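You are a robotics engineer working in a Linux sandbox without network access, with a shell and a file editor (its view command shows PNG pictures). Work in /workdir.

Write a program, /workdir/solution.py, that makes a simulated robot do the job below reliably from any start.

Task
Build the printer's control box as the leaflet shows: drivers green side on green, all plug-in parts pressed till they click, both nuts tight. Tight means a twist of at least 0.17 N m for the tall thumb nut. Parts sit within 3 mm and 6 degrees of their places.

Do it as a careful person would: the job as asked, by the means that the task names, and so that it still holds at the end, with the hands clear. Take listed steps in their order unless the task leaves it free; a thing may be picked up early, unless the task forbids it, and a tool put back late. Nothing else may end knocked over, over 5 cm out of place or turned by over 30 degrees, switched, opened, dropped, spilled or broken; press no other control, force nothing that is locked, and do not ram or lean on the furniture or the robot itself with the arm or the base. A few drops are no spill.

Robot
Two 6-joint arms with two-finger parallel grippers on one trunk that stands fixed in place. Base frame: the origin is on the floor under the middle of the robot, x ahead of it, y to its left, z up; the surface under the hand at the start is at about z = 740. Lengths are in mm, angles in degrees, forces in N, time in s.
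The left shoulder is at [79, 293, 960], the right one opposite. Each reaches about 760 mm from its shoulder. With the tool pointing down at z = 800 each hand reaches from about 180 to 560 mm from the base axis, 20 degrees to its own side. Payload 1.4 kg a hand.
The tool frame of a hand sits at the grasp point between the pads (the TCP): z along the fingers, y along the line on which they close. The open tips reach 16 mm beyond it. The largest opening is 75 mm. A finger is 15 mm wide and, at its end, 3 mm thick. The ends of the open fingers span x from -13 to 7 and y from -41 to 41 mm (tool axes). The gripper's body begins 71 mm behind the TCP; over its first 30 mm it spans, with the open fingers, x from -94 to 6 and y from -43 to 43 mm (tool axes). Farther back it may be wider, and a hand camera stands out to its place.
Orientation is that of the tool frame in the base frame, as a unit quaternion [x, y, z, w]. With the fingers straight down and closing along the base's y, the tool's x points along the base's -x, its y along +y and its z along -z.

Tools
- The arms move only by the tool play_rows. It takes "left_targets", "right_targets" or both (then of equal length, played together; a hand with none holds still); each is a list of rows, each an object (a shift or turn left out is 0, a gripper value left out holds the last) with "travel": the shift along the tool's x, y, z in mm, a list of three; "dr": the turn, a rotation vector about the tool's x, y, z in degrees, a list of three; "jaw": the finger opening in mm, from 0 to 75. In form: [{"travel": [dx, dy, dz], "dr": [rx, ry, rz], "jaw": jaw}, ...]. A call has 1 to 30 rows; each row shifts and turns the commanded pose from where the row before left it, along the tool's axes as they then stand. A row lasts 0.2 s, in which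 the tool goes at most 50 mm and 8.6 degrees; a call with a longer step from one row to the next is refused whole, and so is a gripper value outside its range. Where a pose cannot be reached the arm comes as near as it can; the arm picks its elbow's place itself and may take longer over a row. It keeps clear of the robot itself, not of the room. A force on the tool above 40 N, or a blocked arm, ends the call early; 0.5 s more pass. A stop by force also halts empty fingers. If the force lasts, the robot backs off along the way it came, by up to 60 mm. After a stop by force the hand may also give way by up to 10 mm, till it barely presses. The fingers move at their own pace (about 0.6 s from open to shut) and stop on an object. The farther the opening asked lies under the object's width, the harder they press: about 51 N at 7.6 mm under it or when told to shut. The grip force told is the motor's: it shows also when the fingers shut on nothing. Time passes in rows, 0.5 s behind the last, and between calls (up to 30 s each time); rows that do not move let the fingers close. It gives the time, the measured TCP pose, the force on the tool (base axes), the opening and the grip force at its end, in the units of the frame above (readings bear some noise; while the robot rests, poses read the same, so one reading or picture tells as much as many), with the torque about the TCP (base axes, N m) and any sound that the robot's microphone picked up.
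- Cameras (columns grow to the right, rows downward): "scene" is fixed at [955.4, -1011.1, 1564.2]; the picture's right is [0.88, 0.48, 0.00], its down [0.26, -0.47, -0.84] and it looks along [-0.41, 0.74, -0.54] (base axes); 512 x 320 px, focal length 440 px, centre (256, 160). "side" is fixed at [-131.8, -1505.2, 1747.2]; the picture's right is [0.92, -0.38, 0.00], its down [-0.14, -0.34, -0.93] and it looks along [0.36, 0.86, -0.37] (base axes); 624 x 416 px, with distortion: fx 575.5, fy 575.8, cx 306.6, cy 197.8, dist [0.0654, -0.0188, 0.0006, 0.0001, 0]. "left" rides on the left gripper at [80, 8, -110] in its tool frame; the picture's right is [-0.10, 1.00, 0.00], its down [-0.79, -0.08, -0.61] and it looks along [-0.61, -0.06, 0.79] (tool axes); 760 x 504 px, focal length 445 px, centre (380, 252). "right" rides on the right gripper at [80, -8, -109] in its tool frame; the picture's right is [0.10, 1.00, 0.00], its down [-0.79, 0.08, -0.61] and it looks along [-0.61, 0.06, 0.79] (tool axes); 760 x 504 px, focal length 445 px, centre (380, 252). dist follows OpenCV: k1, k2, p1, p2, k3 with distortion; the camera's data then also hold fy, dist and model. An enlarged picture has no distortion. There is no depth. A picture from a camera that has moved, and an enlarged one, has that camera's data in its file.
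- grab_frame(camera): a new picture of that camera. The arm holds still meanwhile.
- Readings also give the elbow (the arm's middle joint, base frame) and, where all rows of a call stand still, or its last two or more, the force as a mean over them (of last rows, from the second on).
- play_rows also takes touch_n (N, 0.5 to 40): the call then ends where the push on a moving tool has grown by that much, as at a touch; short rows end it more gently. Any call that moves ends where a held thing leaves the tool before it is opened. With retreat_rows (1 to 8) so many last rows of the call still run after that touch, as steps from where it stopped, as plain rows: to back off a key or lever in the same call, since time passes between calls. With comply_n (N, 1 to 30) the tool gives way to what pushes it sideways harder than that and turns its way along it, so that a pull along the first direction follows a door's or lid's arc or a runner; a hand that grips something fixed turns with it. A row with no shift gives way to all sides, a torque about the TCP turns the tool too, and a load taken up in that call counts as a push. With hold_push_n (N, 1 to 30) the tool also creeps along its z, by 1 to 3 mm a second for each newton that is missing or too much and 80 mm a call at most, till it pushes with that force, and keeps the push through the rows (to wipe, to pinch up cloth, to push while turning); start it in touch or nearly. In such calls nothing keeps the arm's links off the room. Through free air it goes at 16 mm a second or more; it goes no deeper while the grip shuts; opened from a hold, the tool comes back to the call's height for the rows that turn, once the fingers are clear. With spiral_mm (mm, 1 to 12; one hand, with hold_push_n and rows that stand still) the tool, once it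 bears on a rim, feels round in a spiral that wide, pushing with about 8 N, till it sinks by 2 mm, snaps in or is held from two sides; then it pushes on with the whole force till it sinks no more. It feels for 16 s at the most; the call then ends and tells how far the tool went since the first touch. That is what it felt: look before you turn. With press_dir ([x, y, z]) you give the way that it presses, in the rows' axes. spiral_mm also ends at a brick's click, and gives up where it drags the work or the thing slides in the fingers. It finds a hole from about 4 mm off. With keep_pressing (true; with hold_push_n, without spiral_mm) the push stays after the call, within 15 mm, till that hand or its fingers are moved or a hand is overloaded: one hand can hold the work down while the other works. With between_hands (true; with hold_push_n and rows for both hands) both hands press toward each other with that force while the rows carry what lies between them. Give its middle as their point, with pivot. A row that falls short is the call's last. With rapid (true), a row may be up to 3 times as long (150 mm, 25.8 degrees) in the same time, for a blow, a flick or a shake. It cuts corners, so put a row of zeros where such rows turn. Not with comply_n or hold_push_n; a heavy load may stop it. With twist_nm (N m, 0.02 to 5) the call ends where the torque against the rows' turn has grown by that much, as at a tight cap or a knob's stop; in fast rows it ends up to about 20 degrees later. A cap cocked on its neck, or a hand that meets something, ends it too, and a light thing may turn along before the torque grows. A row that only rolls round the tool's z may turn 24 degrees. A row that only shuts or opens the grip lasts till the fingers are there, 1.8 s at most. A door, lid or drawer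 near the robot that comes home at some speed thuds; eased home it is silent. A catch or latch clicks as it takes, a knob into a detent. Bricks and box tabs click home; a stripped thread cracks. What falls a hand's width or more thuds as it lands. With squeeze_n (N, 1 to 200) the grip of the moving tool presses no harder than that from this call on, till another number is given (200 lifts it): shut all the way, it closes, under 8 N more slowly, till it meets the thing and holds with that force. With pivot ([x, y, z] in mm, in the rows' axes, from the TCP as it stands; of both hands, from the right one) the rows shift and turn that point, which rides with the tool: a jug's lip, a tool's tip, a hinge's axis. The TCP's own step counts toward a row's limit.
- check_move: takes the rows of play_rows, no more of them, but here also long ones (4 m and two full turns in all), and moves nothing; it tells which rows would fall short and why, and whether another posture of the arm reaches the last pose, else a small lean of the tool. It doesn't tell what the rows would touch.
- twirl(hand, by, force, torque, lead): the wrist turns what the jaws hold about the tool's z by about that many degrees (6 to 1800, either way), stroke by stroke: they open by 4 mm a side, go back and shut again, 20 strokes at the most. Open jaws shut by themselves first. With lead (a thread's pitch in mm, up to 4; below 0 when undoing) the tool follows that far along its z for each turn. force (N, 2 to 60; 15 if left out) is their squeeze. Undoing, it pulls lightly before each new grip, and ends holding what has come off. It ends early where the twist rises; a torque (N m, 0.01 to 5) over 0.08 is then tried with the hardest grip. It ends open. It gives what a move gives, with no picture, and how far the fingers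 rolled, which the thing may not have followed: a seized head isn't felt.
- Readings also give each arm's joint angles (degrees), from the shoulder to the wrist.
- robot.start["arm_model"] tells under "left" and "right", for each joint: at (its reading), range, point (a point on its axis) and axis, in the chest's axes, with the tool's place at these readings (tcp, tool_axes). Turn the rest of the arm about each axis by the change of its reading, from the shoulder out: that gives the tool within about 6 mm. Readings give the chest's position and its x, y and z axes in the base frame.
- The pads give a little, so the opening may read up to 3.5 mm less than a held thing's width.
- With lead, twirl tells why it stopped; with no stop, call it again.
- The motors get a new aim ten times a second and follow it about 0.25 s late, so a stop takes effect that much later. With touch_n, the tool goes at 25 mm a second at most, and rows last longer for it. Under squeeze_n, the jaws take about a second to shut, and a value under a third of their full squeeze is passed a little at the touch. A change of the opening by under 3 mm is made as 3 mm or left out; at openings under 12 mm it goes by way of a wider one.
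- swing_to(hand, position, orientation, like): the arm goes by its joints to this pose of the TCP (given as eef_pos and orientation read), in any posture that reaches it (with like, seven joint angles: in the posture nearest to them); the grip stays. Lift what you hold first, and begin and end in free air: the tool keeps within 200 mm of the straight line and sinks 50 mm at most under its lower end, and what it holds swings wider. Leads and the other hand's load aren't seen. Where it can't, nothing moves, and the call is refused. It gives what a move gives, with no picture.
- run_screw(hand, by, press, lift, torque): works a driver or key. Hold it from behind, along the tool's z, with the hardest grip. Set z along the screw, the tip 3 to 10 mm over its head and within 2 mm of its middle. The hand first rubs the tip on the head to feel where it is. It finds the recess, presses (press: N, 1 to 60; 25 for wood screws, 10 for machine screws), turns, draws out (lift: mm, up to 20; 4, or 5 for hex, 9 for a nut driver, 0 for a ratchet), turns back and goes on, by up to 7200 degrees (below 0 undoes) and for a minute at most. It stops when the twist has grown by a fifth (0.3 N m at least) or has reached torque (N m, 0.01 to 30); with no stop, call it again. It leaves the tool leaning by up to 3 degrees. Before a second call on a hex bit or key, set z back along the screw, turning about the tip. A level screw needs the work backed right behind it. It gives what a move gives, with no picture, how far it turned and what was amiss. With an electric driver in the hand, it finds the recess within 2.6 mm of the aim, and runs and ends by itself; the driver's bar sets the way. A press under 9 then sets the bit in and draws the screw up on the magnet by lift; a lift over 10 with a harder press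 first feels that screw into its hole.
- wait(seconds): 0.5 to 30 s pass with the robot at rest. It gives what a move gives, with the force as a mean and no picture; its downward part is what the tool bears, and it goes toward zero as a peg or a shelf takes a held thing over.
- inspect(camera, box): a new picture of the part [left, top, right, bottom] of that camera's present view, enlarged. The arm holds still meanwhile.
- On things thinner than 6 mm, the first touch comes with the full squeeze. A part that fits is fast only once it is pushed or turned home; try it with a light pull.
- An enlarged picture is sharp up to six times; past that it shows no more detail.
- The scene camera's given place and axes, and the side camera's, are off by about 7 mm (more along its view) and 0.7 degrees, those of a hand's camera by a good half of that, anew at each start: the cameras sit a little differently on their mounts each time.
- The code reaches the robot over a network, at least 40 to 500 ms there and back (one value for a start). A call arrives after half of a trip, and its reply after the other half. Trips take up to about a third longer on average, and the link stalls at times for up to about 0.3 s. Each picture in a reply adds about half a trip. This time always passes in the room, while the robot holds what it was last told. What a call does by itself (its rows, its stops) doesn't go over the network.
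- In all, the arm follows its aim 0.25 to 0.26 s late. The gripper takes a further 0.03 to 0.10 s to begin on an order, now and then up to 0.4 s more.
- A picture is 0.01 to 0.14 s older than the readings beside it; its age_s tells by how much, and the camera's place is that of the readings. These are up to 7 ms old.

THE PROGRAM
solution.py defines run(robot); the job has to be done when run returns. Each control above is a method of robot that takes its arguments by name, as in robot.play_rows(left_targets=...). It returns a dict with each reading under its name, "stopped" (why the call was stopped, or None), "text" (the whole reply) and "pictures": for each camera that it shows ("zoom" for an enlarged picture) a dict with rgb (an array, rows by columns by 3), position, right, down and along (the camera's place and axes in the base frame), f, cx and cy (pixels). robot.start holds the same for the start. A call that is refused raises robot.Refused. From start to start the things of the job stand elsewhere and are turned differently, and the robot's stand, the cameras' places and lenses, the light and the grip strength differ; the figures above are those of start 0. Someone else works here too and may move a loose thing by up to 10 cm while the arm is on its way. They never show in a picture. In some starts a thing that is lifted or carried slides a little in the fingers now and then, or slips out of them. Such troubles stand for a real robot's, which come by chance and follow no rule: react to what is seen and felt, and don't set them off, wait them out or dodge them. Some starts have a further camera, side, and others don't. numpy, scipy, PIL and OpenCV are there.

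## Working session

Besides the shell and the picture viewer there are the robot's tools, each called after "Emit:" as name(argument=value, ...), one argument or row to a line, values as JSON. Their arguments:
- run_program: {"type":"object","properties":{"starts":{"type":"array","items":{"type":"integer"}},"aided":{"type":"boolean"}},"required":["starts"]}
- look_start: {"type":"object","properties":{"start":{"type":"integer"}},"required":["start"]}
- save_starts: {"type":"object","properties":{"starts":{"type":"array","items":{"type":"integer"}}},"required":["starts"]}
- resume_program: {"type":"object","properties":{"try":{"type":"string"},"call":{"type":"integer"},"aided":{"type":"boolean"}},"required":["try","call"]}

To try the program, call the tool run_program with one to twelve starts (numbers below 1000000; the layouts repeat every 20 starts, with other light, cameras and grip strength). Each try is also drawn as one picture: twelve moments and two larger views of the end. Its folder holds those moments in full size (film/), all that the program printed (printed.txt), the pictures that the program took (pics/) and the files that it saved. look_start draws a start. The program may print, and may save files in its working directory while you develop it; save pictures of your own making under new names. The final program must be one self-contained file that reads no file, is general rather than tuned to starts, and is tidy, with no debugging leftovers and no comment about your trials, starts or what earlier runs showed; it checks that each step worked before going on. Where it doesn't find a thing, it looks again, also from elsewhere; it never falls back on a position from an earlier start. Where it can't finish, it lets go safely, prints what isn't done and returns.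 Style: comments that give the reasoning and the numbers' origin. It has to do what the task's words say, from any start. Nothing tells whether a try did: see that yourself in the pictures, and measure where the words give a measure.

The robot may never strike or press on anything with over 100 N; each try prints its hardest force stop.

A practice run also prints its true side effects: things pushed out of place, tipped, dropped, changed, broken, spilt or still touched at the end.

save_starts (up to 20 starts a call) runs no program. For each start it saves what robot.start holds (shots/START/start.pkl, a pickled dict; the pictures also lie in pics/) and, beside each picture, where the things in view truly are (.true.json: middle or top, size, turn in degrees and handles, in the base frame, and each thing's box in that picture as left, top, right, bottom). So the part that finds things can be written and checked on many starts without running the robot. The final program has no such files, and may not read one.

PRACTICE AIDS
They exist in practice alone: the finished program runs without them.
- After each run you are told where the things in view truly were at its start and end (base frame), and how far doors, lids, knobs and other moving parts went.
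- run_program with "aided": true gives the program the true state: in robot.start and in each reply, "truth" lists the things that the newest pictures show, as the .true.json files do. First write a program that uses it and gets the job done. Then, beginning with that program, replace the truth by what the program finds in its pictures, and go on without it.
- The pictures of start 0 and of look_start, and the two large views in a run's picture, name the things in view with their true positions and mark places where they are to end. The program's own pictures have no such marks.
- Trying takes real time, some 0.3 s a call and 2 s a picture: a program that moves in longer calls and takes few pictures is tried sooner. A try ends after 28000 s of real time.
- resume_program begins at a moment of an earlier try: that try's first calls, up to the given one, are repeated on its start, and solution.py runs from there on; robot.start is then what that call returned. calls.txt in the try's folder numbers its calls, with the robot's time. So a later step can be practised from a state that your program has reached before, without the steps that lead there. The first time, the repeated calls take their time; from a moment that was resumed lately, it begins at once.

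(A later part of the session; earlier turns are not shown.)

Emit:
run_program(
  starts=[1001,1017,1013,1010,1007,401,403,405,406,409,413,415],
  aided=true,
)

```text
start 1001: the program ran to its end; ended at 2596 s after 1251 calls; force stops 0; side effects: none; picture: runs/031_start1001/film.png
truly, at the start (base frame, mm): controller case middle [533.0, 95.0, 754.0], turned 83.0 degrees; controller card middle [558.0, -97.0, 759.0], turned -170.0 degrees; fan hood middle [476.0, 491.0, 768.0], turned 131.0 degrees; motor driver middle [416.0, -279.0, 754.0], turned -150.0 degrees; motor driver middle [432.0, -310.0, 754.0], turned 79.0 degrees; motor driver middle [500.0, -238.0, 758.0], turned -147.0 degrees; motor driver middle [416.0, -222.0, 754.0], turned -168.0 degrees; flat fuse middle [509.0, -336.0, 745.0], turned 12.0 degrees; terminal block middle [570.0, -310.0, 745.0], turned -15.0 degrees; tall thumb nut middle [469.0, 335.0, 756.0], turned -82.0 degrees; tall thumb nut middle [435.0, 254.0, 756.0], turned 26.0 degrees; fan hood board middle [438.0, 378.0, 743.0], turned -92.0 degrees; circuit parts board middle [460.0, -180.0, 747.0], turned -90.0 degrees
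truly, at the end (base frame, mm): controller case middle [380.0, 102.0, 754.0], turned 67.0 degrees; controller card middle [377.0, 104.0, 761.0], turned 68.0 degrees; fan hood middle [376.0, 104.0, 776.0], turned 68.0 degrees; motor driver middle [372.0, 151.0, 768.0], turned 68.0 degrees; motor driver middle [362.0, 125.0, 768.0], turned 69.0 degrees; motor driver middle [351.0, 100.0, 768.0], turned 68.0 degrees; motor driver middle [340.0, 74.0, 768.0], turned 68.0 degrees; flat fuse middle [410.0, 132.0, 765.0], turned -112.0 degrees; tall thumb nut middle [409.0, 183.0, 781.0], turned -35.0 degrees; tall thumb nut middle [344.0, 24.0, 781.0], turned 98.0 degrees; fan hood board middle [438.0, 378.0, 743.0], turned -92.0 degrees; circuit parts board middle [455.0, -177.0, 747.0], turned -91.0 degrees
The control box is built.
troubles 13 real 5326 cpu 487

start 1017: the program ran to its end; ended at 2246 s after 1198 calls; force stops 0; side effects: none; picture: runs/031_start1017/film.png
truly, at the start (base frame, mm): controller case middle [463.0, 103.0, 754.0], turned -36.0 degrees; controller card middle [488.0, -88.0, 763.0], turned -29.0 degrees; fan hood middle [452.0, 419.0, 768.0], turned 41.0 degrees; motor driver middle [441.0, -250.0, 758.0], turned -169.0 degrees; motor driver middle [397.0, -196.0, 757.0], turned 66.0 degrees; motor driver middle [388.0, -312.0, 756.0], turned -173.0 degrees; motor driver middle [345.0, -236.0, 757.0], turned 19.0 degrees; flat fuse middle [382.0, -172.0, 749.0], turned -151.0 degrees; terminal block middle [383.0, -264.0, 751.0], turned -84.0 degrees; tall thumb nut middle [313.0, 297.0, 753.0], turned 130.0 degrees; tall thumb nut middle [328.0, 243.0, 755.0], turned -70.0 degrees; fan hood board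 middle [382.0, 400.0, 743.0], turned -77.0 degrees; control box leaflet middle [744.0, 178.0, 873.0], turned -84.0 degrees; circuit parts board middle [413.0, -179.0, 747.0], turned -95.0 degrees; orange t-shirt middle [611.0, -472.0, 776.0], its own corners (two of the hem, then the upper outer ends) [[616.0, -551.0, 745.0], [607.0, -479.0, 745.0], [709.0, -422.0, 745.0], [534.0, -527.0, 745.0]], the middle of its top edge [634.0, -388.0, 749.0], 21% lying open; laundry bin middle [620.0, -475.0, 782.0], turned 0.0 degrees
truly, at the end (base frame, mm): controller case middle [382.0, 97.0, 754.0], turned -101.0 degrees; controller card middle [386.0, 96.0, 761.0], turned -100.0 degrees; fan hood middle [386.0, 95.0, 776.0], turned 79.0 degrees; motor driver middle [405.0, 78.0, 768.0], turned -100.0 degrees; motor driver middle [415.0, 133.0, 768.0], turned -100.0 degrees; motor driver middle [400.0, 51.0, 768.0], turned -101.0 degrees; motor driver middle [410.0, 106.0, 768.0], turned -101.0 degrees; flat fuse middle [359.0, 62.0, 765.0], turned 80.0 degrees; terminal block middle [371.0, 137.0, 765.0], turned -101.0 degrees; tall thumb nut middle [402.0, 180.0, 781.0], turned 119.0 degrees; tall thumb nut middle [370.0, 11.0, 781.0], turned 136.0 degrees; fan hood board middle [383.0, 400.0, 743.0], turned -77.0 degrees; circuit parts board middle [416.0, -183.0, 747.0], turned -94.0 degrees; orange t-shirt middle [611.0, -472.0, 776.0], its own corners (two of the hem, then the upper outer ends) [[616.0, -551.0, 745.0], [607.0, -479.0, 745.0], [709.0, -422.0, 745.0], [534.0, -527.0, 745.0]], the middle of its top edge [634.0, -388.0, 749.0], 21% lying open; laundry bin middle [620.0, -475.0, 782.0], turned 0.0 degrees
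The control box is built.
troubles 2 real 4900 cpu 480

start 1013: the program ran to its end; ended at 2460 s after 1308 calls; force stops 0; side effects: none; picture: runs/031_start1013/film.png
truly, at the start (base frame, mm): controller case middle [391.0, 101.0, 754.0], turned 33.0 degrees; controller card middle [419.0, -131.0, 757.0], turned -46.0 degrees; fan hood middle [371.0, 417.0, 768.0], turned -138.0 degrees; motor driver middle [235.0, -318.0, 757.0], turned -139.0 degrees; motor driver middle [278.0, -297.0, 757.0], turned 117.0 degrees; motor driver middle [174.0, -211.0, 748.0], turned 149.0 degrees; motor driver middle [330.0, -292.0, 758.0], turned -91.0 degrees; flat fuse middle [206.0, -121.0, 746.0], turned 1.0 degrees; terminal block middle [234.0, -269.0, 751.0], turned 166.0 degrees; tall thumb nut middle [204.0, 214.0, 750.0], turned 52.0 degrees; tall thumb nut middle [223.0, 396.0, 753.0], turned -109.0 degrees; circuit parts board middle [310.0, -180.0, 747.0], turned -90.0 degrees; fan hood board middle [314.0, 406.0, 743.0], turned -82.0 degrees; control box leaflet middle [643.0, 130.0, 873.0], turned -92.0 degrees
truly, at the end (base frame, mm): controller case middle [393.0, 107.0, 754.0], turned 25.0 degrees; controller card middle [391.0, 111.0, 761.0], turned 25.0 degrees; fan hood middle [391.0, 110.0, 776.0], turned -155.0 degrees; motor driver middle [395.0, 137.0, 768.0], turned 24.0 degrees; motor driver middle [369.0, 125.0, 768.0], turned 25.0 degrees; motor driver middle [420.0, 148.0, 768.0], turned 25.0 degrees; motor driver middle [344.0, 113.0, 768.0], turned 25.0 degrees; flat fuse middle [434.0, 109.0, 765.0], turned -155.0 degrees; terminal block middle [366.0, 75.0, 765.0], turned -155.0 degrees; tall thumb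 nut middle [469.0, 147.0, 787.0], turned -12.0 degrees; tall thumb nut middle [313.0, 75.0, 781.0], turned 59.0 degrees; fan hood board middle [313.0, 410.0, 743.0], turned -82.0 degrees; orange t-shirt middle [511.0, -472.0, 776.0], its own corners (two of the hem, then the upper outer ends) [[516.0, -551.0, 745.0], [507.0, -479.0, 745.0], [609.0, -422.0, 745.0], [434.0, -527.0, 745.0]], the middle of its top edge [534.0, -388.0, 749.0], 21% lying open; laundry bin middle [520.0, -475.0, 782.0], turned 0.0 degrees; circuit parts board middle [311.0, -183.0, 747.0], turned -89.0 degrees
SKIP 8 Late()
The control box is built.
troubles 23 real 4647 cpu 445

start 1010: the program ran to its end; ended at 2095 s after 1085 calls; force stops 0; side effects: none; picture: runs/031_start1010/film.png
truly, at the start (base frame, mm): controller case middle [610.0, 100.0, 754.0], turned -90.0 degrees; controller card middle [551.0, -80.0, 764.0], turned -95.0 degrees; fan hood middle [573.0, 449.0, 768.0], turned 61.0 degrees; motor driver middle [464.0, -226.0, 757.0], turned -160.0 degrees; motor driver middle [591.0, -317.0, 758.0], turned 137.0 degrees; motor driver middle [400.0, -195.0, 751.0], turned -180.0 degrees; motor driver middle [541.0, -268.0, 758.0], turned 163.0 degrees; flat fuse middle [476.0, -34.0, 749.0], turned -114.0 degrees; terminal block middle [457.0, -307.0, 751.0], turned 94.0 degrees; tall thumb nut middle [453.0, 342.0, 756.0], turned 69.0 degrees; tall thumb nut middle [556.0, 250.0, 756.0], turned -158.0 degrees; fan hood board middle [512.0, 378.0, 743.0], turned -82.0 degrees; circuit parts board middle [514.0, -181.0, 747.0], turned -89.0 degrees
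truly, at the end (base frame, mm): controller case middle [391.0, 111.0, 754.0], turned 9.0 degrees; controller card middle [391.0, 115.0, 761.0], turned 9.0 degrees; fan hood middle [391.0, 116.0, 776.0], turned 9.0 degrees; motor driver middle [374.0, 135.0, 768.0], turned 9.0 degrees; motor driver middle [429.0, 143.0, 768.0], turned 9.0 degrees; motor driver middle [346.0, 130.0, 768.0], turned 9.0 degrees; motor driver middle [401.0, 139.0, 768.0], turned 9.0 degrees; flat fuse middle [432.0, 101.0, 765.0], turned -171.0 degrees; terminal block middle [357.0, 87.0, 765.0], turned -171.0 degrees; tall thumb nut middle [476.0, 128.0, 781.0], turned -95.0 degrees; tall thumb nut middle [306.0, 102.0, 781.0], turned -2.0 degrees; fan hood board middle [513.0, 374.0, 743.0], turned -82.0 degrees; circuit parts board middle [516.0, -179.0, 747.0], turned -90.0 degrees
The control box is built.
troubles 0 real 4423 cpu 410

start 1007: the program ran to its end; ended at 2410 s after 1165 calls; force stops 0; side effects: none; picture: runs/031_start1007/film.png
truly, at the start (base frame, mm): controller case middle [442.0, 55.0, 754.0], turned -139.0 degrees; controller card middle [454.0, -135.0, 763.0], turned -15.0 degrees; fan hood middle [430.0, 415.0, 768.0], turned 4.0 degrees; motor driver middle [436.0, -312.0, 757.0], turned -33.0 degrees; motor driver middle [488.0, -270.0, 758.0], turned -87.0 degrees; motor driver middle [450.0, -248.0, 757.0], turned 24.0 degrees; motor driver middle [401.0, -359.0, 757.0], turned -114.0 degrees; flat fuse middle [348.0, -93.0, 743.0], turned 69.0 degrees; terminal block middle [341.0, -357.0, 748.0], turned -140.0 degrees; tall thumb nut middle [316.0, 211.0, 756.0], turned 15.0 degrees; tall thumb nut middle [365.0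, 275.0, 756.0], turned 111.0 degrees; fan hood board middle [408.0, 337.0, 743.0], turned -91.0 degrees; orange t-shirt middle [611.0, -522.0, 776.0], its own corners (two of the hem, then the upper outer ends) [[616.0, -601.0, 745.0], [607.0, -529.0, 745.0], [709.0, -472.0, 745.0], [534.0, -577.0, 745.0]], the middle of its top edge [634.0, -438.0, 749.0], 21% lying open; laundry bin middle [620.0, -525.0, 782.0], turned 0.0 degrees; circuit parts board middle [454.0, -235.0, 747.0], turned -92.0 degrees
truly, at the end (base frame, mm): controller case middle [389.0, 71.0, 754.0], turned -129.0 degrees; controller card middle [392.0, 67.0, 761.0], turned -129.0 degrees; fan hood middle [393.0, 69.0, 776.0], turned 51.0 degrees; motor driver middle [383.0, 21.0, 768.0], turned -129.0 degrees; motor driver middle [418.0, 64.0, 768.0], turned -129.0 degrees; motor driver middle [436.0, 86.0, 768.0], turned -129.0 degrees; motor driver middle [400.0, 43.0, 768.0], turned -129.0 degrees; flat fuse middle [353.0, 51.0, 765.0], turned -129.0 degrees; terminal block middle [399.0, 111.0, 765.0], turned -129.0 degrees; tall thumb nut middle [447.0, 134.0, 781.0], turned -1.0 degrees; tall thumb nut middle [338.0, 1.0, 781.0], turned 144.0 degrees; fan hood board middle [408.0, 337.0, 743.0], turned -91.0 degrees; circuit parts board middle [453.0, -236.0, 747.0], turned -92.0 degrees; orange t-shirt middle [611.0, -522.0, 776.0], its own corners (two of the hem, then the upper outer ends) [[616.0, -601.0, 745.0], [607.0, -529.0, 745.0], [709.0, -472.0, 745.0], [534.0, -577.0, 745.0]], the middle of its top edge [634.0, -438.0, 749.0], 21% lying open; laundry bin middle [620.0, -525.0, 782.0], turned 0.0 degrees
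The control box is built.
troubles 6 real 5024 cpu 499

start 401: the program ran to its end; ended at 2555 s after 1282 calls; force stops 0; side effects: none; picture: runs/031_start401/film.png
truly, at the start (base frame, mm): controller case middle [533.0, 95.0, 754.0], turned 83.0 degrees; controller card middle [558.0, -97.0, 759.0], turned -170.0 degrees; fan hood middle [476.0, 491.0, 768.0], turned 131.0 degrees; motor driver middle [416.0, -279.0, 754.0], turned -150.0 degrees; motor driver middle [432.0, -310.0, 754.0], turned 79.0 degrees; motor driver middle [500.0, -238.0, 758.0], turned -147.0 degrees; motor driver middle [416.0, -222.0, 754.0], turned -168.0 degrees; flat fuse middle [509.0, -336.0, 745.0], turned 12.0 degrees; terminal block middle [570.0, -310.0, 745.0], turned -15.0 degrees; tall thumb nut middle [469.0, 335.0, 756.0], turned -82.0 degrees; tall thumb nut middle [435.0, 254.0, 756.0], turned 26.0 degrees; circuit parts board middle [460.0, -180.0, 747.0], turned -90.0 degrees; fan hood board middle [438.0, 378.0, 743.0], turned -92.0 degrees
truly, at the end (base frame, mm): controller case middle [377.0, 97.0, 754.0], turned 66.0 degrees; controller card middle [373.0, 98.0, 761.0], turned 66.0 degrees; fan hood middle [372.0, 99.0, 776.0], turned 66.0 degrees; motor driver middle [347.0, 94.0, 768.0], turned 66.0 degrees; motor driver middle [370.0, 146.0, 768.0], turned 66.0 degrees; motor driver middle [359.0, 120.0, 768.0], turned 66.0 degrees; motor driver middle [336.0, 69.0, 768.0], turned 66.0 degrees; flat fuse middle [407.0, 125.0, 765.0], turned -114.0 degrees; terminal block middle [377.0, 55.0, 765.0], turned -114.0 degrees; tall thumb nut middle [408.0, 177.0, 781.0], turned -39.0 degrees; tall thumb nut middle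 [338.0, 20.0, 781.0], turned 98.0 degrees; fan hood board middle [439.0, 375.0, 743.0], turned -92.0 degrees; circuit parts board middle [458.0, -181.0, 747.0], turned -91.0 degrees
The control box is built.
troubles 11 real 5202 cpu 477

start 403: the program ran to its end; ended at 2236 s after 1106 calls; force stops 0; side effects: none; picture: runs/031_start403/film.png
truly, at the start (base frame, mm): controller case middle [504.0, 48.0, 754.0], turned -177.0 degrees; controller card middle [466.0, -130.0, 764.0], turned -107.0 degrees; fan hood middle [411.0, 410.0, 768.0], turned 61.0 degrees; motor driver middle [421.0, -258.0, 757.0], turned -55.0 degrees; motor driver middle [367.0, -318.0, 754.0], turned -41.0 degrees; motor driver middle [392.0, -345.0, 757.0], turned 119.0 degrees; motor driver middle [349.0, -259.0, 748.0], turned -123.0 degrees; flat fuse middle [346.0, -223.0, 743.0], turned 80.0 degrees; terminal block middle [569.0, -249.0, 745.0], turned 94.0 degrees; tall thumb nut middle [343.0, 192.0, 753.0], turned 162.0 degrees; tall thumb nut middle [431.0, 224.0, 756.0], turned 116.0 degrees; fan hood board middle [441.0, 321.0, 743.0], turned -90.0 degrees; circuit parts board middle [460.0, -230.0, 747.0], turned -90.0 degrees
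truly, at the end (base frame, mm): controller case middle [408.0, 65.0, 754.0], turned -127.0 degrees; controller card middle [412.0, 63.0, 761.0], turned -127.0 degrees; fan hood middle [411.0, 63.0, 776.0], turned 53.0 degrees; tall thumb nut middle [463.0, 131.0, 781.0], turned -152.0 degrees; tall thumb nut middle [360.0, -7.0, 781.0], turned -148.0 degrees; fan hood board middle [442.0, 323.0, 743.0], turned -90.0 degrees; circuit parts board middle [460.0, -230.0, 747.0], turned -89.0 degrees
The control box is built.
troubles 5 real 4904 cpu 602

start 405: the program ran to its end; ended at 2175 s after 1272 calls; force stops 0; side effects: none; picture: runs/031_start405/film.png
truly, at the start (base frame, mm): controller case middle [574.0, 154.0, 754.0], turned -162.0 degrees; controller card middle [611.0, -59.0, 760.0], turned -29.0 degrees; fan hood middle [519.0, 481.0, 768.0], turned -105.0 degrees; motor driver middle [420.0, -262.0, 751.0], turned -148.0 degrees; motor driver middle [449.0, -199.0, 757.0], turned 161.0 degrees; motor driver middle [481.0, -263.0, 757.0], turned -149.0 degrees; motor driver middle [610.0, -204.0, 758.0], turned 104.0 degrees; flat fuse middle [422.0, -8.0, 749.0], turned 120.0 degrees; terminal block middle [489.0, -133.0, 751.0], turned -166.0 degrees; tall thumb nut middle [560.0, 310.0, 756.0], turned 28.0 degrees; tall thumb nut middle [427.0, 286.0, 752.0], turned -7.0 degrees; fan hood board middle [499.0, 433.0, 743.0], turned -87.0 degrees
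truly, at the end (base frame, mm): controller case middle [377.0, 155.0, 754.0], turned -109.0 degrees; controller card middle [381.0, 154.0, 761.0], turned -109.0 degrees; fan hood middle [380.0, 153.0, 776.0], turned -109.0 degrees; motor driver middle [406.0, 160.0, 768.0], turned -109.0 degrees; motor driver middle [415.0, 187.0, 768.0], turned -109.0 degrees; motor driver middle [397.0, 134.0, 768.0], turned -109.0 degrees; motor driver middle [388.0, 107.0, 768.0], turned -109.0 degrees; flat fuse middle [350.0, 125.0, 765.0], turned -109.0 degrees; terminal block middle [372.0, 197.0, 765.0], turned 71.0 degrees; tall thumb nut middle [409.0, 235.0, 781.0], turned 51.0 degrees; tall thumb nut middle [353.0, 72.0, 781.0], turned 102.0 degrees; fan hood board middle [499.0, 433.0, 743.0], turned -87.0 degrees
The control box is built.
troubles 6 real 4690 cpu 514

start 406: the program ran to its end; ended at 1976 s after 1131 calls; force stops 0; side effects: none; picture: runs/031_start406/film.png
truly, at the start (base frame, mm): controller case middle [484.0, 93.0, 754.0], turned -6.0 degrees; controller card middle [494.0, -105.0, 760.0], turned -61.0 degrees; fan hood middle [381.0, 476.0, 768.0], turned 73.0 degrees; motor driver middle [330.0, -322.0, 757.0], turned -83.0 degrees; motor driver middle [300.0, -192.0, 750.0], turned 2.0 degrees; motor driver middle [308.0, -271.0, 751.0], turned -162.0 degrees; motor driver middle [338.0, -243.0, 757.0], turned -102.0 degrees; flat fuse middle [335.0, -171.0, 749.0], turned -68.0 degrees; terminal block middle [374.0, -284.0, 751.0], turned -168.0 degrees; tall thumb nut middle [354.0, 300.0, 756.0], turned 56.0 degrees; tall thumb nut middle [402.0, 322.0, 756.0], turned 104.0 degrees; circuit parts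 board middle [409.0, -175.0, 747.0], turned -88.0 degrees; fan hood board middle [419.0, 410.0, 743.0], turned -81.0 degrees
truly, at the end (base frame, mm): controller case middle [375.0, 100.0, 754.0], turned -99.0 degrees; controller card middle [379.0, 100.0, 761.0], turned -99.0 degrees; fan hood middle [379.0, 99.0, 776.0], turned 82.0 degrees; motor driver middle [399.0, 83.0, 768.0], turned -99.0 degrees; motor driver middle [407.0, 138.0, 768.0], turned -98.0 degrees; motor driver middle [403.0, 110.0, 768.0], turned -99.0 degrees; motor driver middle [395.0, 55.0, 768.0], turned -99.0 degrees; flat fuse middle [354.0, 65.0, 765.0], turned -99.0 degrees; terminal block middle [363.0, 141.0, 765.0], turned 81.0 degrees; tall thumb nut middle [366.0, 15.0, 781.0], turned 149.0 degrees; tall thumb nut middle [392.0, 185.0, 781.0], turned 34.0 degrees; fan hood board middle [420.0, 410.0, 743.0], turned -81.0 degrees; circuit parts board middle [410.0, -178.0, 747.0], turned -88.0 degrees; orange t-shirt middle [611.0, -472.0, 776.0], its own corners (two of the hem, then the upper outer ends) [[616.0, -551.0, 745.0], [607.0, -479.0, 745.0], [709.0, -422.0, 745.0], [534.0, -527.0, 745.0]], the middle of its top edge [634.0, -388.0, 749.0], 21% lying open; laundry bin middle [620.0, -475.0, 782.0], turned 0.0 degrees
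The control box is built.
troubles 0 real 4532 cpu 473

start 409: the program ran to its end; ended at 3093 s after 1534 calls; force stops 0; side effects: none; picture: runs/031_start409/film.png
truly, at the start (base frame, mm): controller case middle [510.0, 50.0, 754.0], turned -90.0 degrees; controller card middle [507.0, -164.0, 758.0], turned 70.0 degrees; fan hood middle [356.0, 392.0, 768.0], turned 25.0 degrees; motor driver middle [385.0, -301.0, 757.0], turned 100.0 degrees; motor driver middle [424.0, -315.0, 758.0], turned -91.0 degrees; motor driver middle [485.0, -344.0, 758.0], turned 102.0 degrees; motor driver middle [341.0, -362.0, 757.0], turned -53.0 degrees; flat fuse middle [324.0, -72.0, 746.0], turned -130.0 degrees; terminal block middle [338.0, -292.0, 751.0], turned -105.0 degrees; tall thumb nut middle [320.0, 235.0, 754.0], turned -162.0 degrees; tall thumb nut middle [471.0, 260.0, 756.0], turned 81.0 degrees; circuit parts board middle [410.0, -230.0, 747.0], turned -90.0 degrees; fan hood board middle [418.0, 350.0, 743.0], turned -86.0 degrees; control box leaflet middle [733.0, 155.0, 873.0], turned -86.0 degrees
truly, at the end (base frame, mm): controller case middle [350.0, 18.0, 754.0], turned -123.0 degrees; controller card middle [354.0, 16.0, 761.0], turned -123.0 degrees; fan hood middle [353.0, 16.0, 776.0], turned 58.0 degrees; motor driver middle [365.0, -8.0, 768.0], turned -122.0 degrees; motor driver middle [395.0, 40.0, 768.0], turned -122.0 degrees; motor driver middle [349.0, -31.0, 768.0], turned -122.0 degrees; motor driver middle [380.0, 16.0, 768.0], turned -122.0 degrees; flat fuse middle [362.0, -179.0, 749.0], turned -90.0 degrees; terminal block middle [356.0, 60.0, 765.0], turned 57.0 degrees; tall thumb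 nut middle [400.0, 88.0, 781.0], turned 101.0 degrees; tall thumb nut middle [307.0, -57.0, 781.0], turned -174.0 degrees; fan hood board middle [412.0, 349.0, 743.0], turned -86.0 degrees; circuit parts board middle [410.0, -242.0, 747.0], turned -87.0 degrees; orange t-shirt middle [611.0, -522.0, 776.0], its own corners (two of the hem, then the upper outer ends) [[615.0, -601.0, 745.0], [607.0, -529.0, 745.0], [709.0, -473.0, 745.0], [534.0, -577.0, 745.0]], the middle of its top edge [633.0, -438.0, 749.0], 21% lying open; laundry bin middle [620.0, -525.0, 782.0], turned 0.0 degrees
SKIP 6 Late()
The control box is built.
troubles 9 real 6409 cpu 784

start 413: the program ran to its end; ended at 2716 s after 1320 calls; force stops 0; side effects: none; picture: runs/031_start413/film.png
truly, at the start (base frame, mm): controller case middle [391.0, 101.0, 754.0], turned 33.0 degrees; controller card middle [419.0, -132.0, 757.0], turned -46.0 degrees; fan hood middle [371.0, 417.0, 768.0], turned -138.0 degrees; motor driver middle [235.0, -318.0, 757.0], turned -139.0 degrees; motor driver middle [278.0, -297.0, 757.0], turned 117.0 degrees; motor driver middle [174.0, -211.0, 748.0], turned 149.0 degrees; motor driver middle [330.0, -292.0, 758.0], turned -91.0 degrees; flat fuse middle [206.0, -121.0, 746.0], turned 1.0 degrees; terminal block middle [233.0, -269.0, 751.0], turned 166.0 degrees; tall thumb nut middle [204.0, 214.0, 750.0], turned 52.0 degrees; tall thumb nut middle [224.0, 396.0, 753.0], turned -109.0 degrees; circuit parts board middle [310.0, -180.0, 747.0], turned -90.0 degrees; fan hood board middle [314.0, 406.0, 743.0], turned -82.0 degrees; control box leaflet middle [643.0, 129.0, 873.0], turned -92.0 degrees; orange t-shirt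 middle [511.0, -472.0, 776.0], its own corners (two of the hem, then the upper outer ends) [[515.0, -551.0, 745.0], [507.0, -479.0, 745.0], [609.0, -423.0, 745.0], [434.0, -527.0, 745.0]], the middle of its top edge [533.0, -388.0, 749.0], 21% lying open
truly, at the end (base frame, mm): controller case middle [394.0, 109.0, 754.0], turned 29.0 degrees; controller card middle [392.0, 113.0, 761.0], turned 29.0 degrees; fan hood middle [392.0, 113.0, 776.0], turned 30.0 degrees; motor driver middle [394.0, 139.0, 768.0], turned 29.0 degrees; motor driver middle [369.0, 125.0, 768.0], turned 29.0 degrees; motor driver middle [418.0, 153.0, 768.0], turned 30.0 degrees; motor driver middle [345.0, 112.0, 768.0], turned 29.0 degrees; flat fuse middle [436.0, 114.0, 765.0], turned -151.0 degrees; terminal block middle [370.0, 75.0, 765.0], turned 29.0 degrees; tall thumb nut middle [467.0, 155.0, 781.0], turned 14.0 degrees; tall thumb nut middle [317.0, 71.0, 781.0], turned 66.0 degrees; fan hood board middle [314.0, 409.0, 743.0], turned -82.0 degrees; orange t-shirt middle [511.0, -472.0, 776.0], its own corners (two of the hem, then the upper outer ends) [[515.0, -551.0, 745.0], [507.0, -479.0, 745.0], [609.0, -423.0, 745.0], [434.0, -527.0, 745.0]], the middle of its top edge [533.0, -388.0, 749.0], 21% lying open; laundry bin middle [520.0, -475.0, 782.0], turned 0.0 degrees; circuit parts board middle [311.0, -186.0, 747.0], turned -90.0 degrees
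The control box is built.
troubles 10 real 5586 cpu 520

start 415: the program ran to its end; ended at 2313 s after 1190 calls; force stops 0; side effects: none; picture: runs/031_start415/film.png
truly, at the start (base frame, mm): controller case middle [353.0, 97.0, 754.0], turned -27.0 degrees; controller card middle [410.0, -91.0, 760.0], turned 50.0 degrees; fan hood middle [301.0, 490.0, 768.0], turned -57.0 degrees; motor driver middle [265.0, -177.0, 757.0], turned 171.0 degrees; motor driver middle [436.0, -218.0, 750.0], turned -29.0 degrees; motor driver middle [350.0, -195.0, 757.0], turned 43.0 degrees; motor driver middle [247.0, -298.0, 757.0], turned -163.0 degrees; flat fuse middle [279.0, -150.0, 749.0], turned -21.0 degrees; terminal block middle [229.0, -277.0, 751.0], turned 21.0 degrees; tall thumb nut middle [353.0, 257.0, 756.0], turned -67.0 degrees; tall thumb nut middle [246.0, 331.0, 754.0], turned 98.0 degrees; circuit parts board middle [315.0, -179.0, 747.0], turned -91.0 degrees; fan hood board middle [338.0, 390.0, 743.0], turned -91.0 degrees; control box leaflet middle [639.0, 169.0, 873.0], turned -100.0 degrees
truly, at the end (base frame, mm): controller case middle [354.0, 102.0, 754.0], turned -139.0 degrees; controller card middle [356.0, 99.0, 761.0], turned -138.0 degrees; fan hood middle [356.0, 99.0, 776.0], turned -139.0 degrees; motor driver middle [402.0, 111.0, 768.0], turned -138.0 degrees; motor driver middle [361.0, 73.0, 768.0], turned -138.0 degrees; motor driver middle [382.0, 92.0, 768.0], turned -138.0 degrees; motor driver middle [340.0, 55.0, 768.0], turned -138.0 degrees; tall thumb nut middle [292.0, 42.0, 781.0], turned 115.0 degrees; tall thumb nut middle [421.0, 156.0, 781.0], turned -97.0 degrees;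 fan hood board middle [338.0, 389.0, 743.0], turned -91.0 degrees; orange t-shirt middle [511.0, -472.0, 776.0], its own corners (two of the hem, then the upper outer ends) [[515.0, -551.0, 745.0], [507.0, -479.0, 745.0], [609.0, -423.0, 745.0], [434.0, -527.0, 745.0]], the middle of its top edge [533.0, -388.0, 749.0], 21% lying open; circuit parts board middle [316.0, -182.0, 747.0], turned -92.0 degrees; laundry bin middle [520.0, -475.0, 782.0], turned 0.0 degrees
The control box is built.
troubles 1 real 5047 cpu 562
```

```bash
cd /workdir; ls; ls runs | tail -30; for r in runs/031_start1013 runs/031_start409; do echo == $r; ls $r; grep -E "TROUBLE|SKIP|CRASH|checkpoint" $r/log.txt | cut -c1-200; done
```

```text
all.txt
bak_ctx10
bak_ctx11
bak_ctx12a
bak_ctx12b
bak_ctx7a
cks.py
dev.py
devtail.py
ed.py
ev.py
ev2.py
ex
fake.py
final_030.py
hl.sh
kin_test.py
lg.py
lo.sh
lst.py
mk.sh
models_dev.py
mont.py
mt.py
mt2.py
mt3.py
off.py
one.py
pf.py
pics
pq.py
rect.py
rs.sh
runs
sh.py
sheet2.py
shots
smoke.py
solution.py
src
st.py
start0
stg.py
sv.py
truths.py
v
029_start308
029_start309
029_start311
029_start312
029_start315
029_start316
030_start1001
030_start1002
030_start1004
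030_start1007
030_start1010
030_start1012
030_start1013
030_start1014
030_start1016
030_start1017
030_start1018
030_start1019
031_start1001
031_start1007
031_start1010
031_start1013
031_start1017
031_start401
031_start403
031_start405
031_start406
031_start409
031_start413
031_start415
== runs/031_start1013
calls.txt
ck
film
film.png
fits
fits.pkl
log.txt
pics
printed.txt
solution.py
  91    209 == checkpoint 91 surveyed
  91    209 == checkpoint 91 staged
 110    242 == checkpoint 110 holding card
 138    273 == checkpoint 138 inserted card
 144    281 == checkpoint 144 done 1
 182    346 == checkpoint 182 holding motor driver
 198    369 == checkpoint 198 inserted motor driver
 206    380 == checkpoint 206 done 2
 244    442 == checkpoint 244 holding motor driver
 276    479 == checkpoint 276 inserted motor driver
 284    491 == checkpoint 284 done 3
 323    558 == checkpoint 323 holding motor driver
 339    580 == checkpoint 339 inserted motor driver
 347    592 == checkpoint 347 done 4
 409    713 == checkpoint 409 holding motor driver
 428    741 == checkpoint 428 inserted motor driver
 436    752 == checkpoint 436 done 5
 451    782 TROUBLE the terminal block slipped in the right hand
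 496    840 == checkpoint 496 holding terminal block
 512    864 == checkpoint 512 inserted terminal block
 519    874 == checkpoint 519 done 6
 525    900 TROUBLE the fuse is turned otherwise than it seemed
 542    919 TROUBLE the fuse slipped in the left hand
 551    939 TROUBLE the fuse could not be turned in the hands
 614   1028 == checkpoint 614 holding fuse
 633   1055 == checkpoint 633 inserted fuse
 641   1067 == checkpoint 641 done 7
 658   1089 == checkpoint 658 holding hood
 674   1117 == checkpoint 674 inserted hood
 679   1124 == checkpoint 679 done 8
 721   1195 == checkpoint 721 holding thumb nut
 737   1220 == checkpoint 737 inserted thumb nut
 742   1235 == checkpoint 742 started
 755   1264 TROUBLE the left hand does not follow
 773   1307 TROUBLE the left hand does not follow
 789   1343 TROUBLE the left hand does not follow
 806   1382 TROUBLE the left hand does not follow
 824   1422 TROUBLE the left hand does not follow
 841   1461 TROUBLE the left hand does not follow
 857   1499 TROUBLE the left hand does not follow
 874   1536 TROUBLE the left hand does not follow
 892   1576 TROUBLE the left hand does not follow
 908   1617 TROUBLE the left hand does not follow
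 926   1656 TROUBLE the left hand does not follow
 944   1696 TROUBLE the left hand does not follow
 962   1739 TROUBLE the left hand does not follow
 980   1779 TROUBLE the left hand does not follow
 996   1817 TROUBLE the left hand does not follow
1019   1866 TROUBLE the left hand does not follow
1039   1909 TROUBLE the left hand does not follow
1057   1949 TROUBLE the left hand does not follow
1075   1991 TROUBLE the left hand does not follow
1089   2025 SKIP Late() 
1090   2030 == checkpoint 1090 done 9
1130   2088 == checkpoint 1130 holding thumb nut
1150   2115 == checkpoint 1150 inserted thumb nut
1155   2127 == checkpoint 1155 started
1308   2460 == checkpoint 1308 done 10
== runs/031_start409
calls.txt
ck
film
film.png
fits
fits.pkl
log.txt
pics
printed.txt
solution.py
  82    217 == checkpoint 82 surveyed
 109    277 == checkpoint 109 staged
 128    316 == checkpoint 128 holding card
 152    354 == checkpoint 152 inserted card
 158    363 == checkpoint 158 done 1
 198    437 == checkpoint 198 holding motor driver
 232    486 == checkpoint 232 inserted motor driver
 240    499 == checkpoint 240 done 2
 280    569 == checkpoint 280 holding motor driver
 303    606 == checkpoint 303 inserted motor driver
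 311    619 == checkpoint 311 done 3
 319    643 TROUBLE the motor driver is not where it was
 364    732 == checkpoint 364 holding motor driver
 388    773 == checkpoint 388 inserted motor driver
 396    787 == checkpoint 396 done 4
 437    855 == checkpoint 437 holding motor driver
 458    888 == checkpoint 458 inserted motor driver
 466    901 == checkpoint 466 done 5
 506    980 == checkpoint 506 holding terminal block
 525   1022 == checkpoint 525 inserted terminal block
 533   1038 == checkpoint 533 done 6
 539   1070 TROUBLE the fuse is turned otherwise than it seemed
 550   1084 TROUBLE something is in the way beside the fuse
 565   1105 TROUBLE something is in the way beside the fuse
 578   1128 TROUBLE something is in the way beside the fuse
 589   1148 TROUBLE something is in the way beside the fuse
 604   1176 TROUBLE something is in the way beside the fuse
 657   1279 TROUBLE the fuse is turned otherwise than it seemed
 682   1323 == checkpoint 682 holding fuse
 878   1720 TROUBLE the fuse has turned in the right hand
 881   1726 == checkpoint 881 holding fuse
 988   1941 SKIP Late() 
 996   1967 == checkpoint 996 done 7
1013   1994 == checkpoint 1013 holding hood
1030   2034 == checkpoint 1030 inserted hood
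1035   2042 == checkpoint 1035 done 8
1079   2128 == checkpoint 1079 holding thumb nut
1170   2273 == checkpoint 1170 inserted thumb nut
1175   2285 == checkpoint 1175 started
1326   2642 == checkpoint 1326 done 9
1345   2671 == checkpoint 1345 holding thumb nut
1376   2722 == checkpoint 1376 inserted thumb nut
1381   2735 == checkpoint 1381 started
1534   3093 == checkpoint 1534 done 10
```

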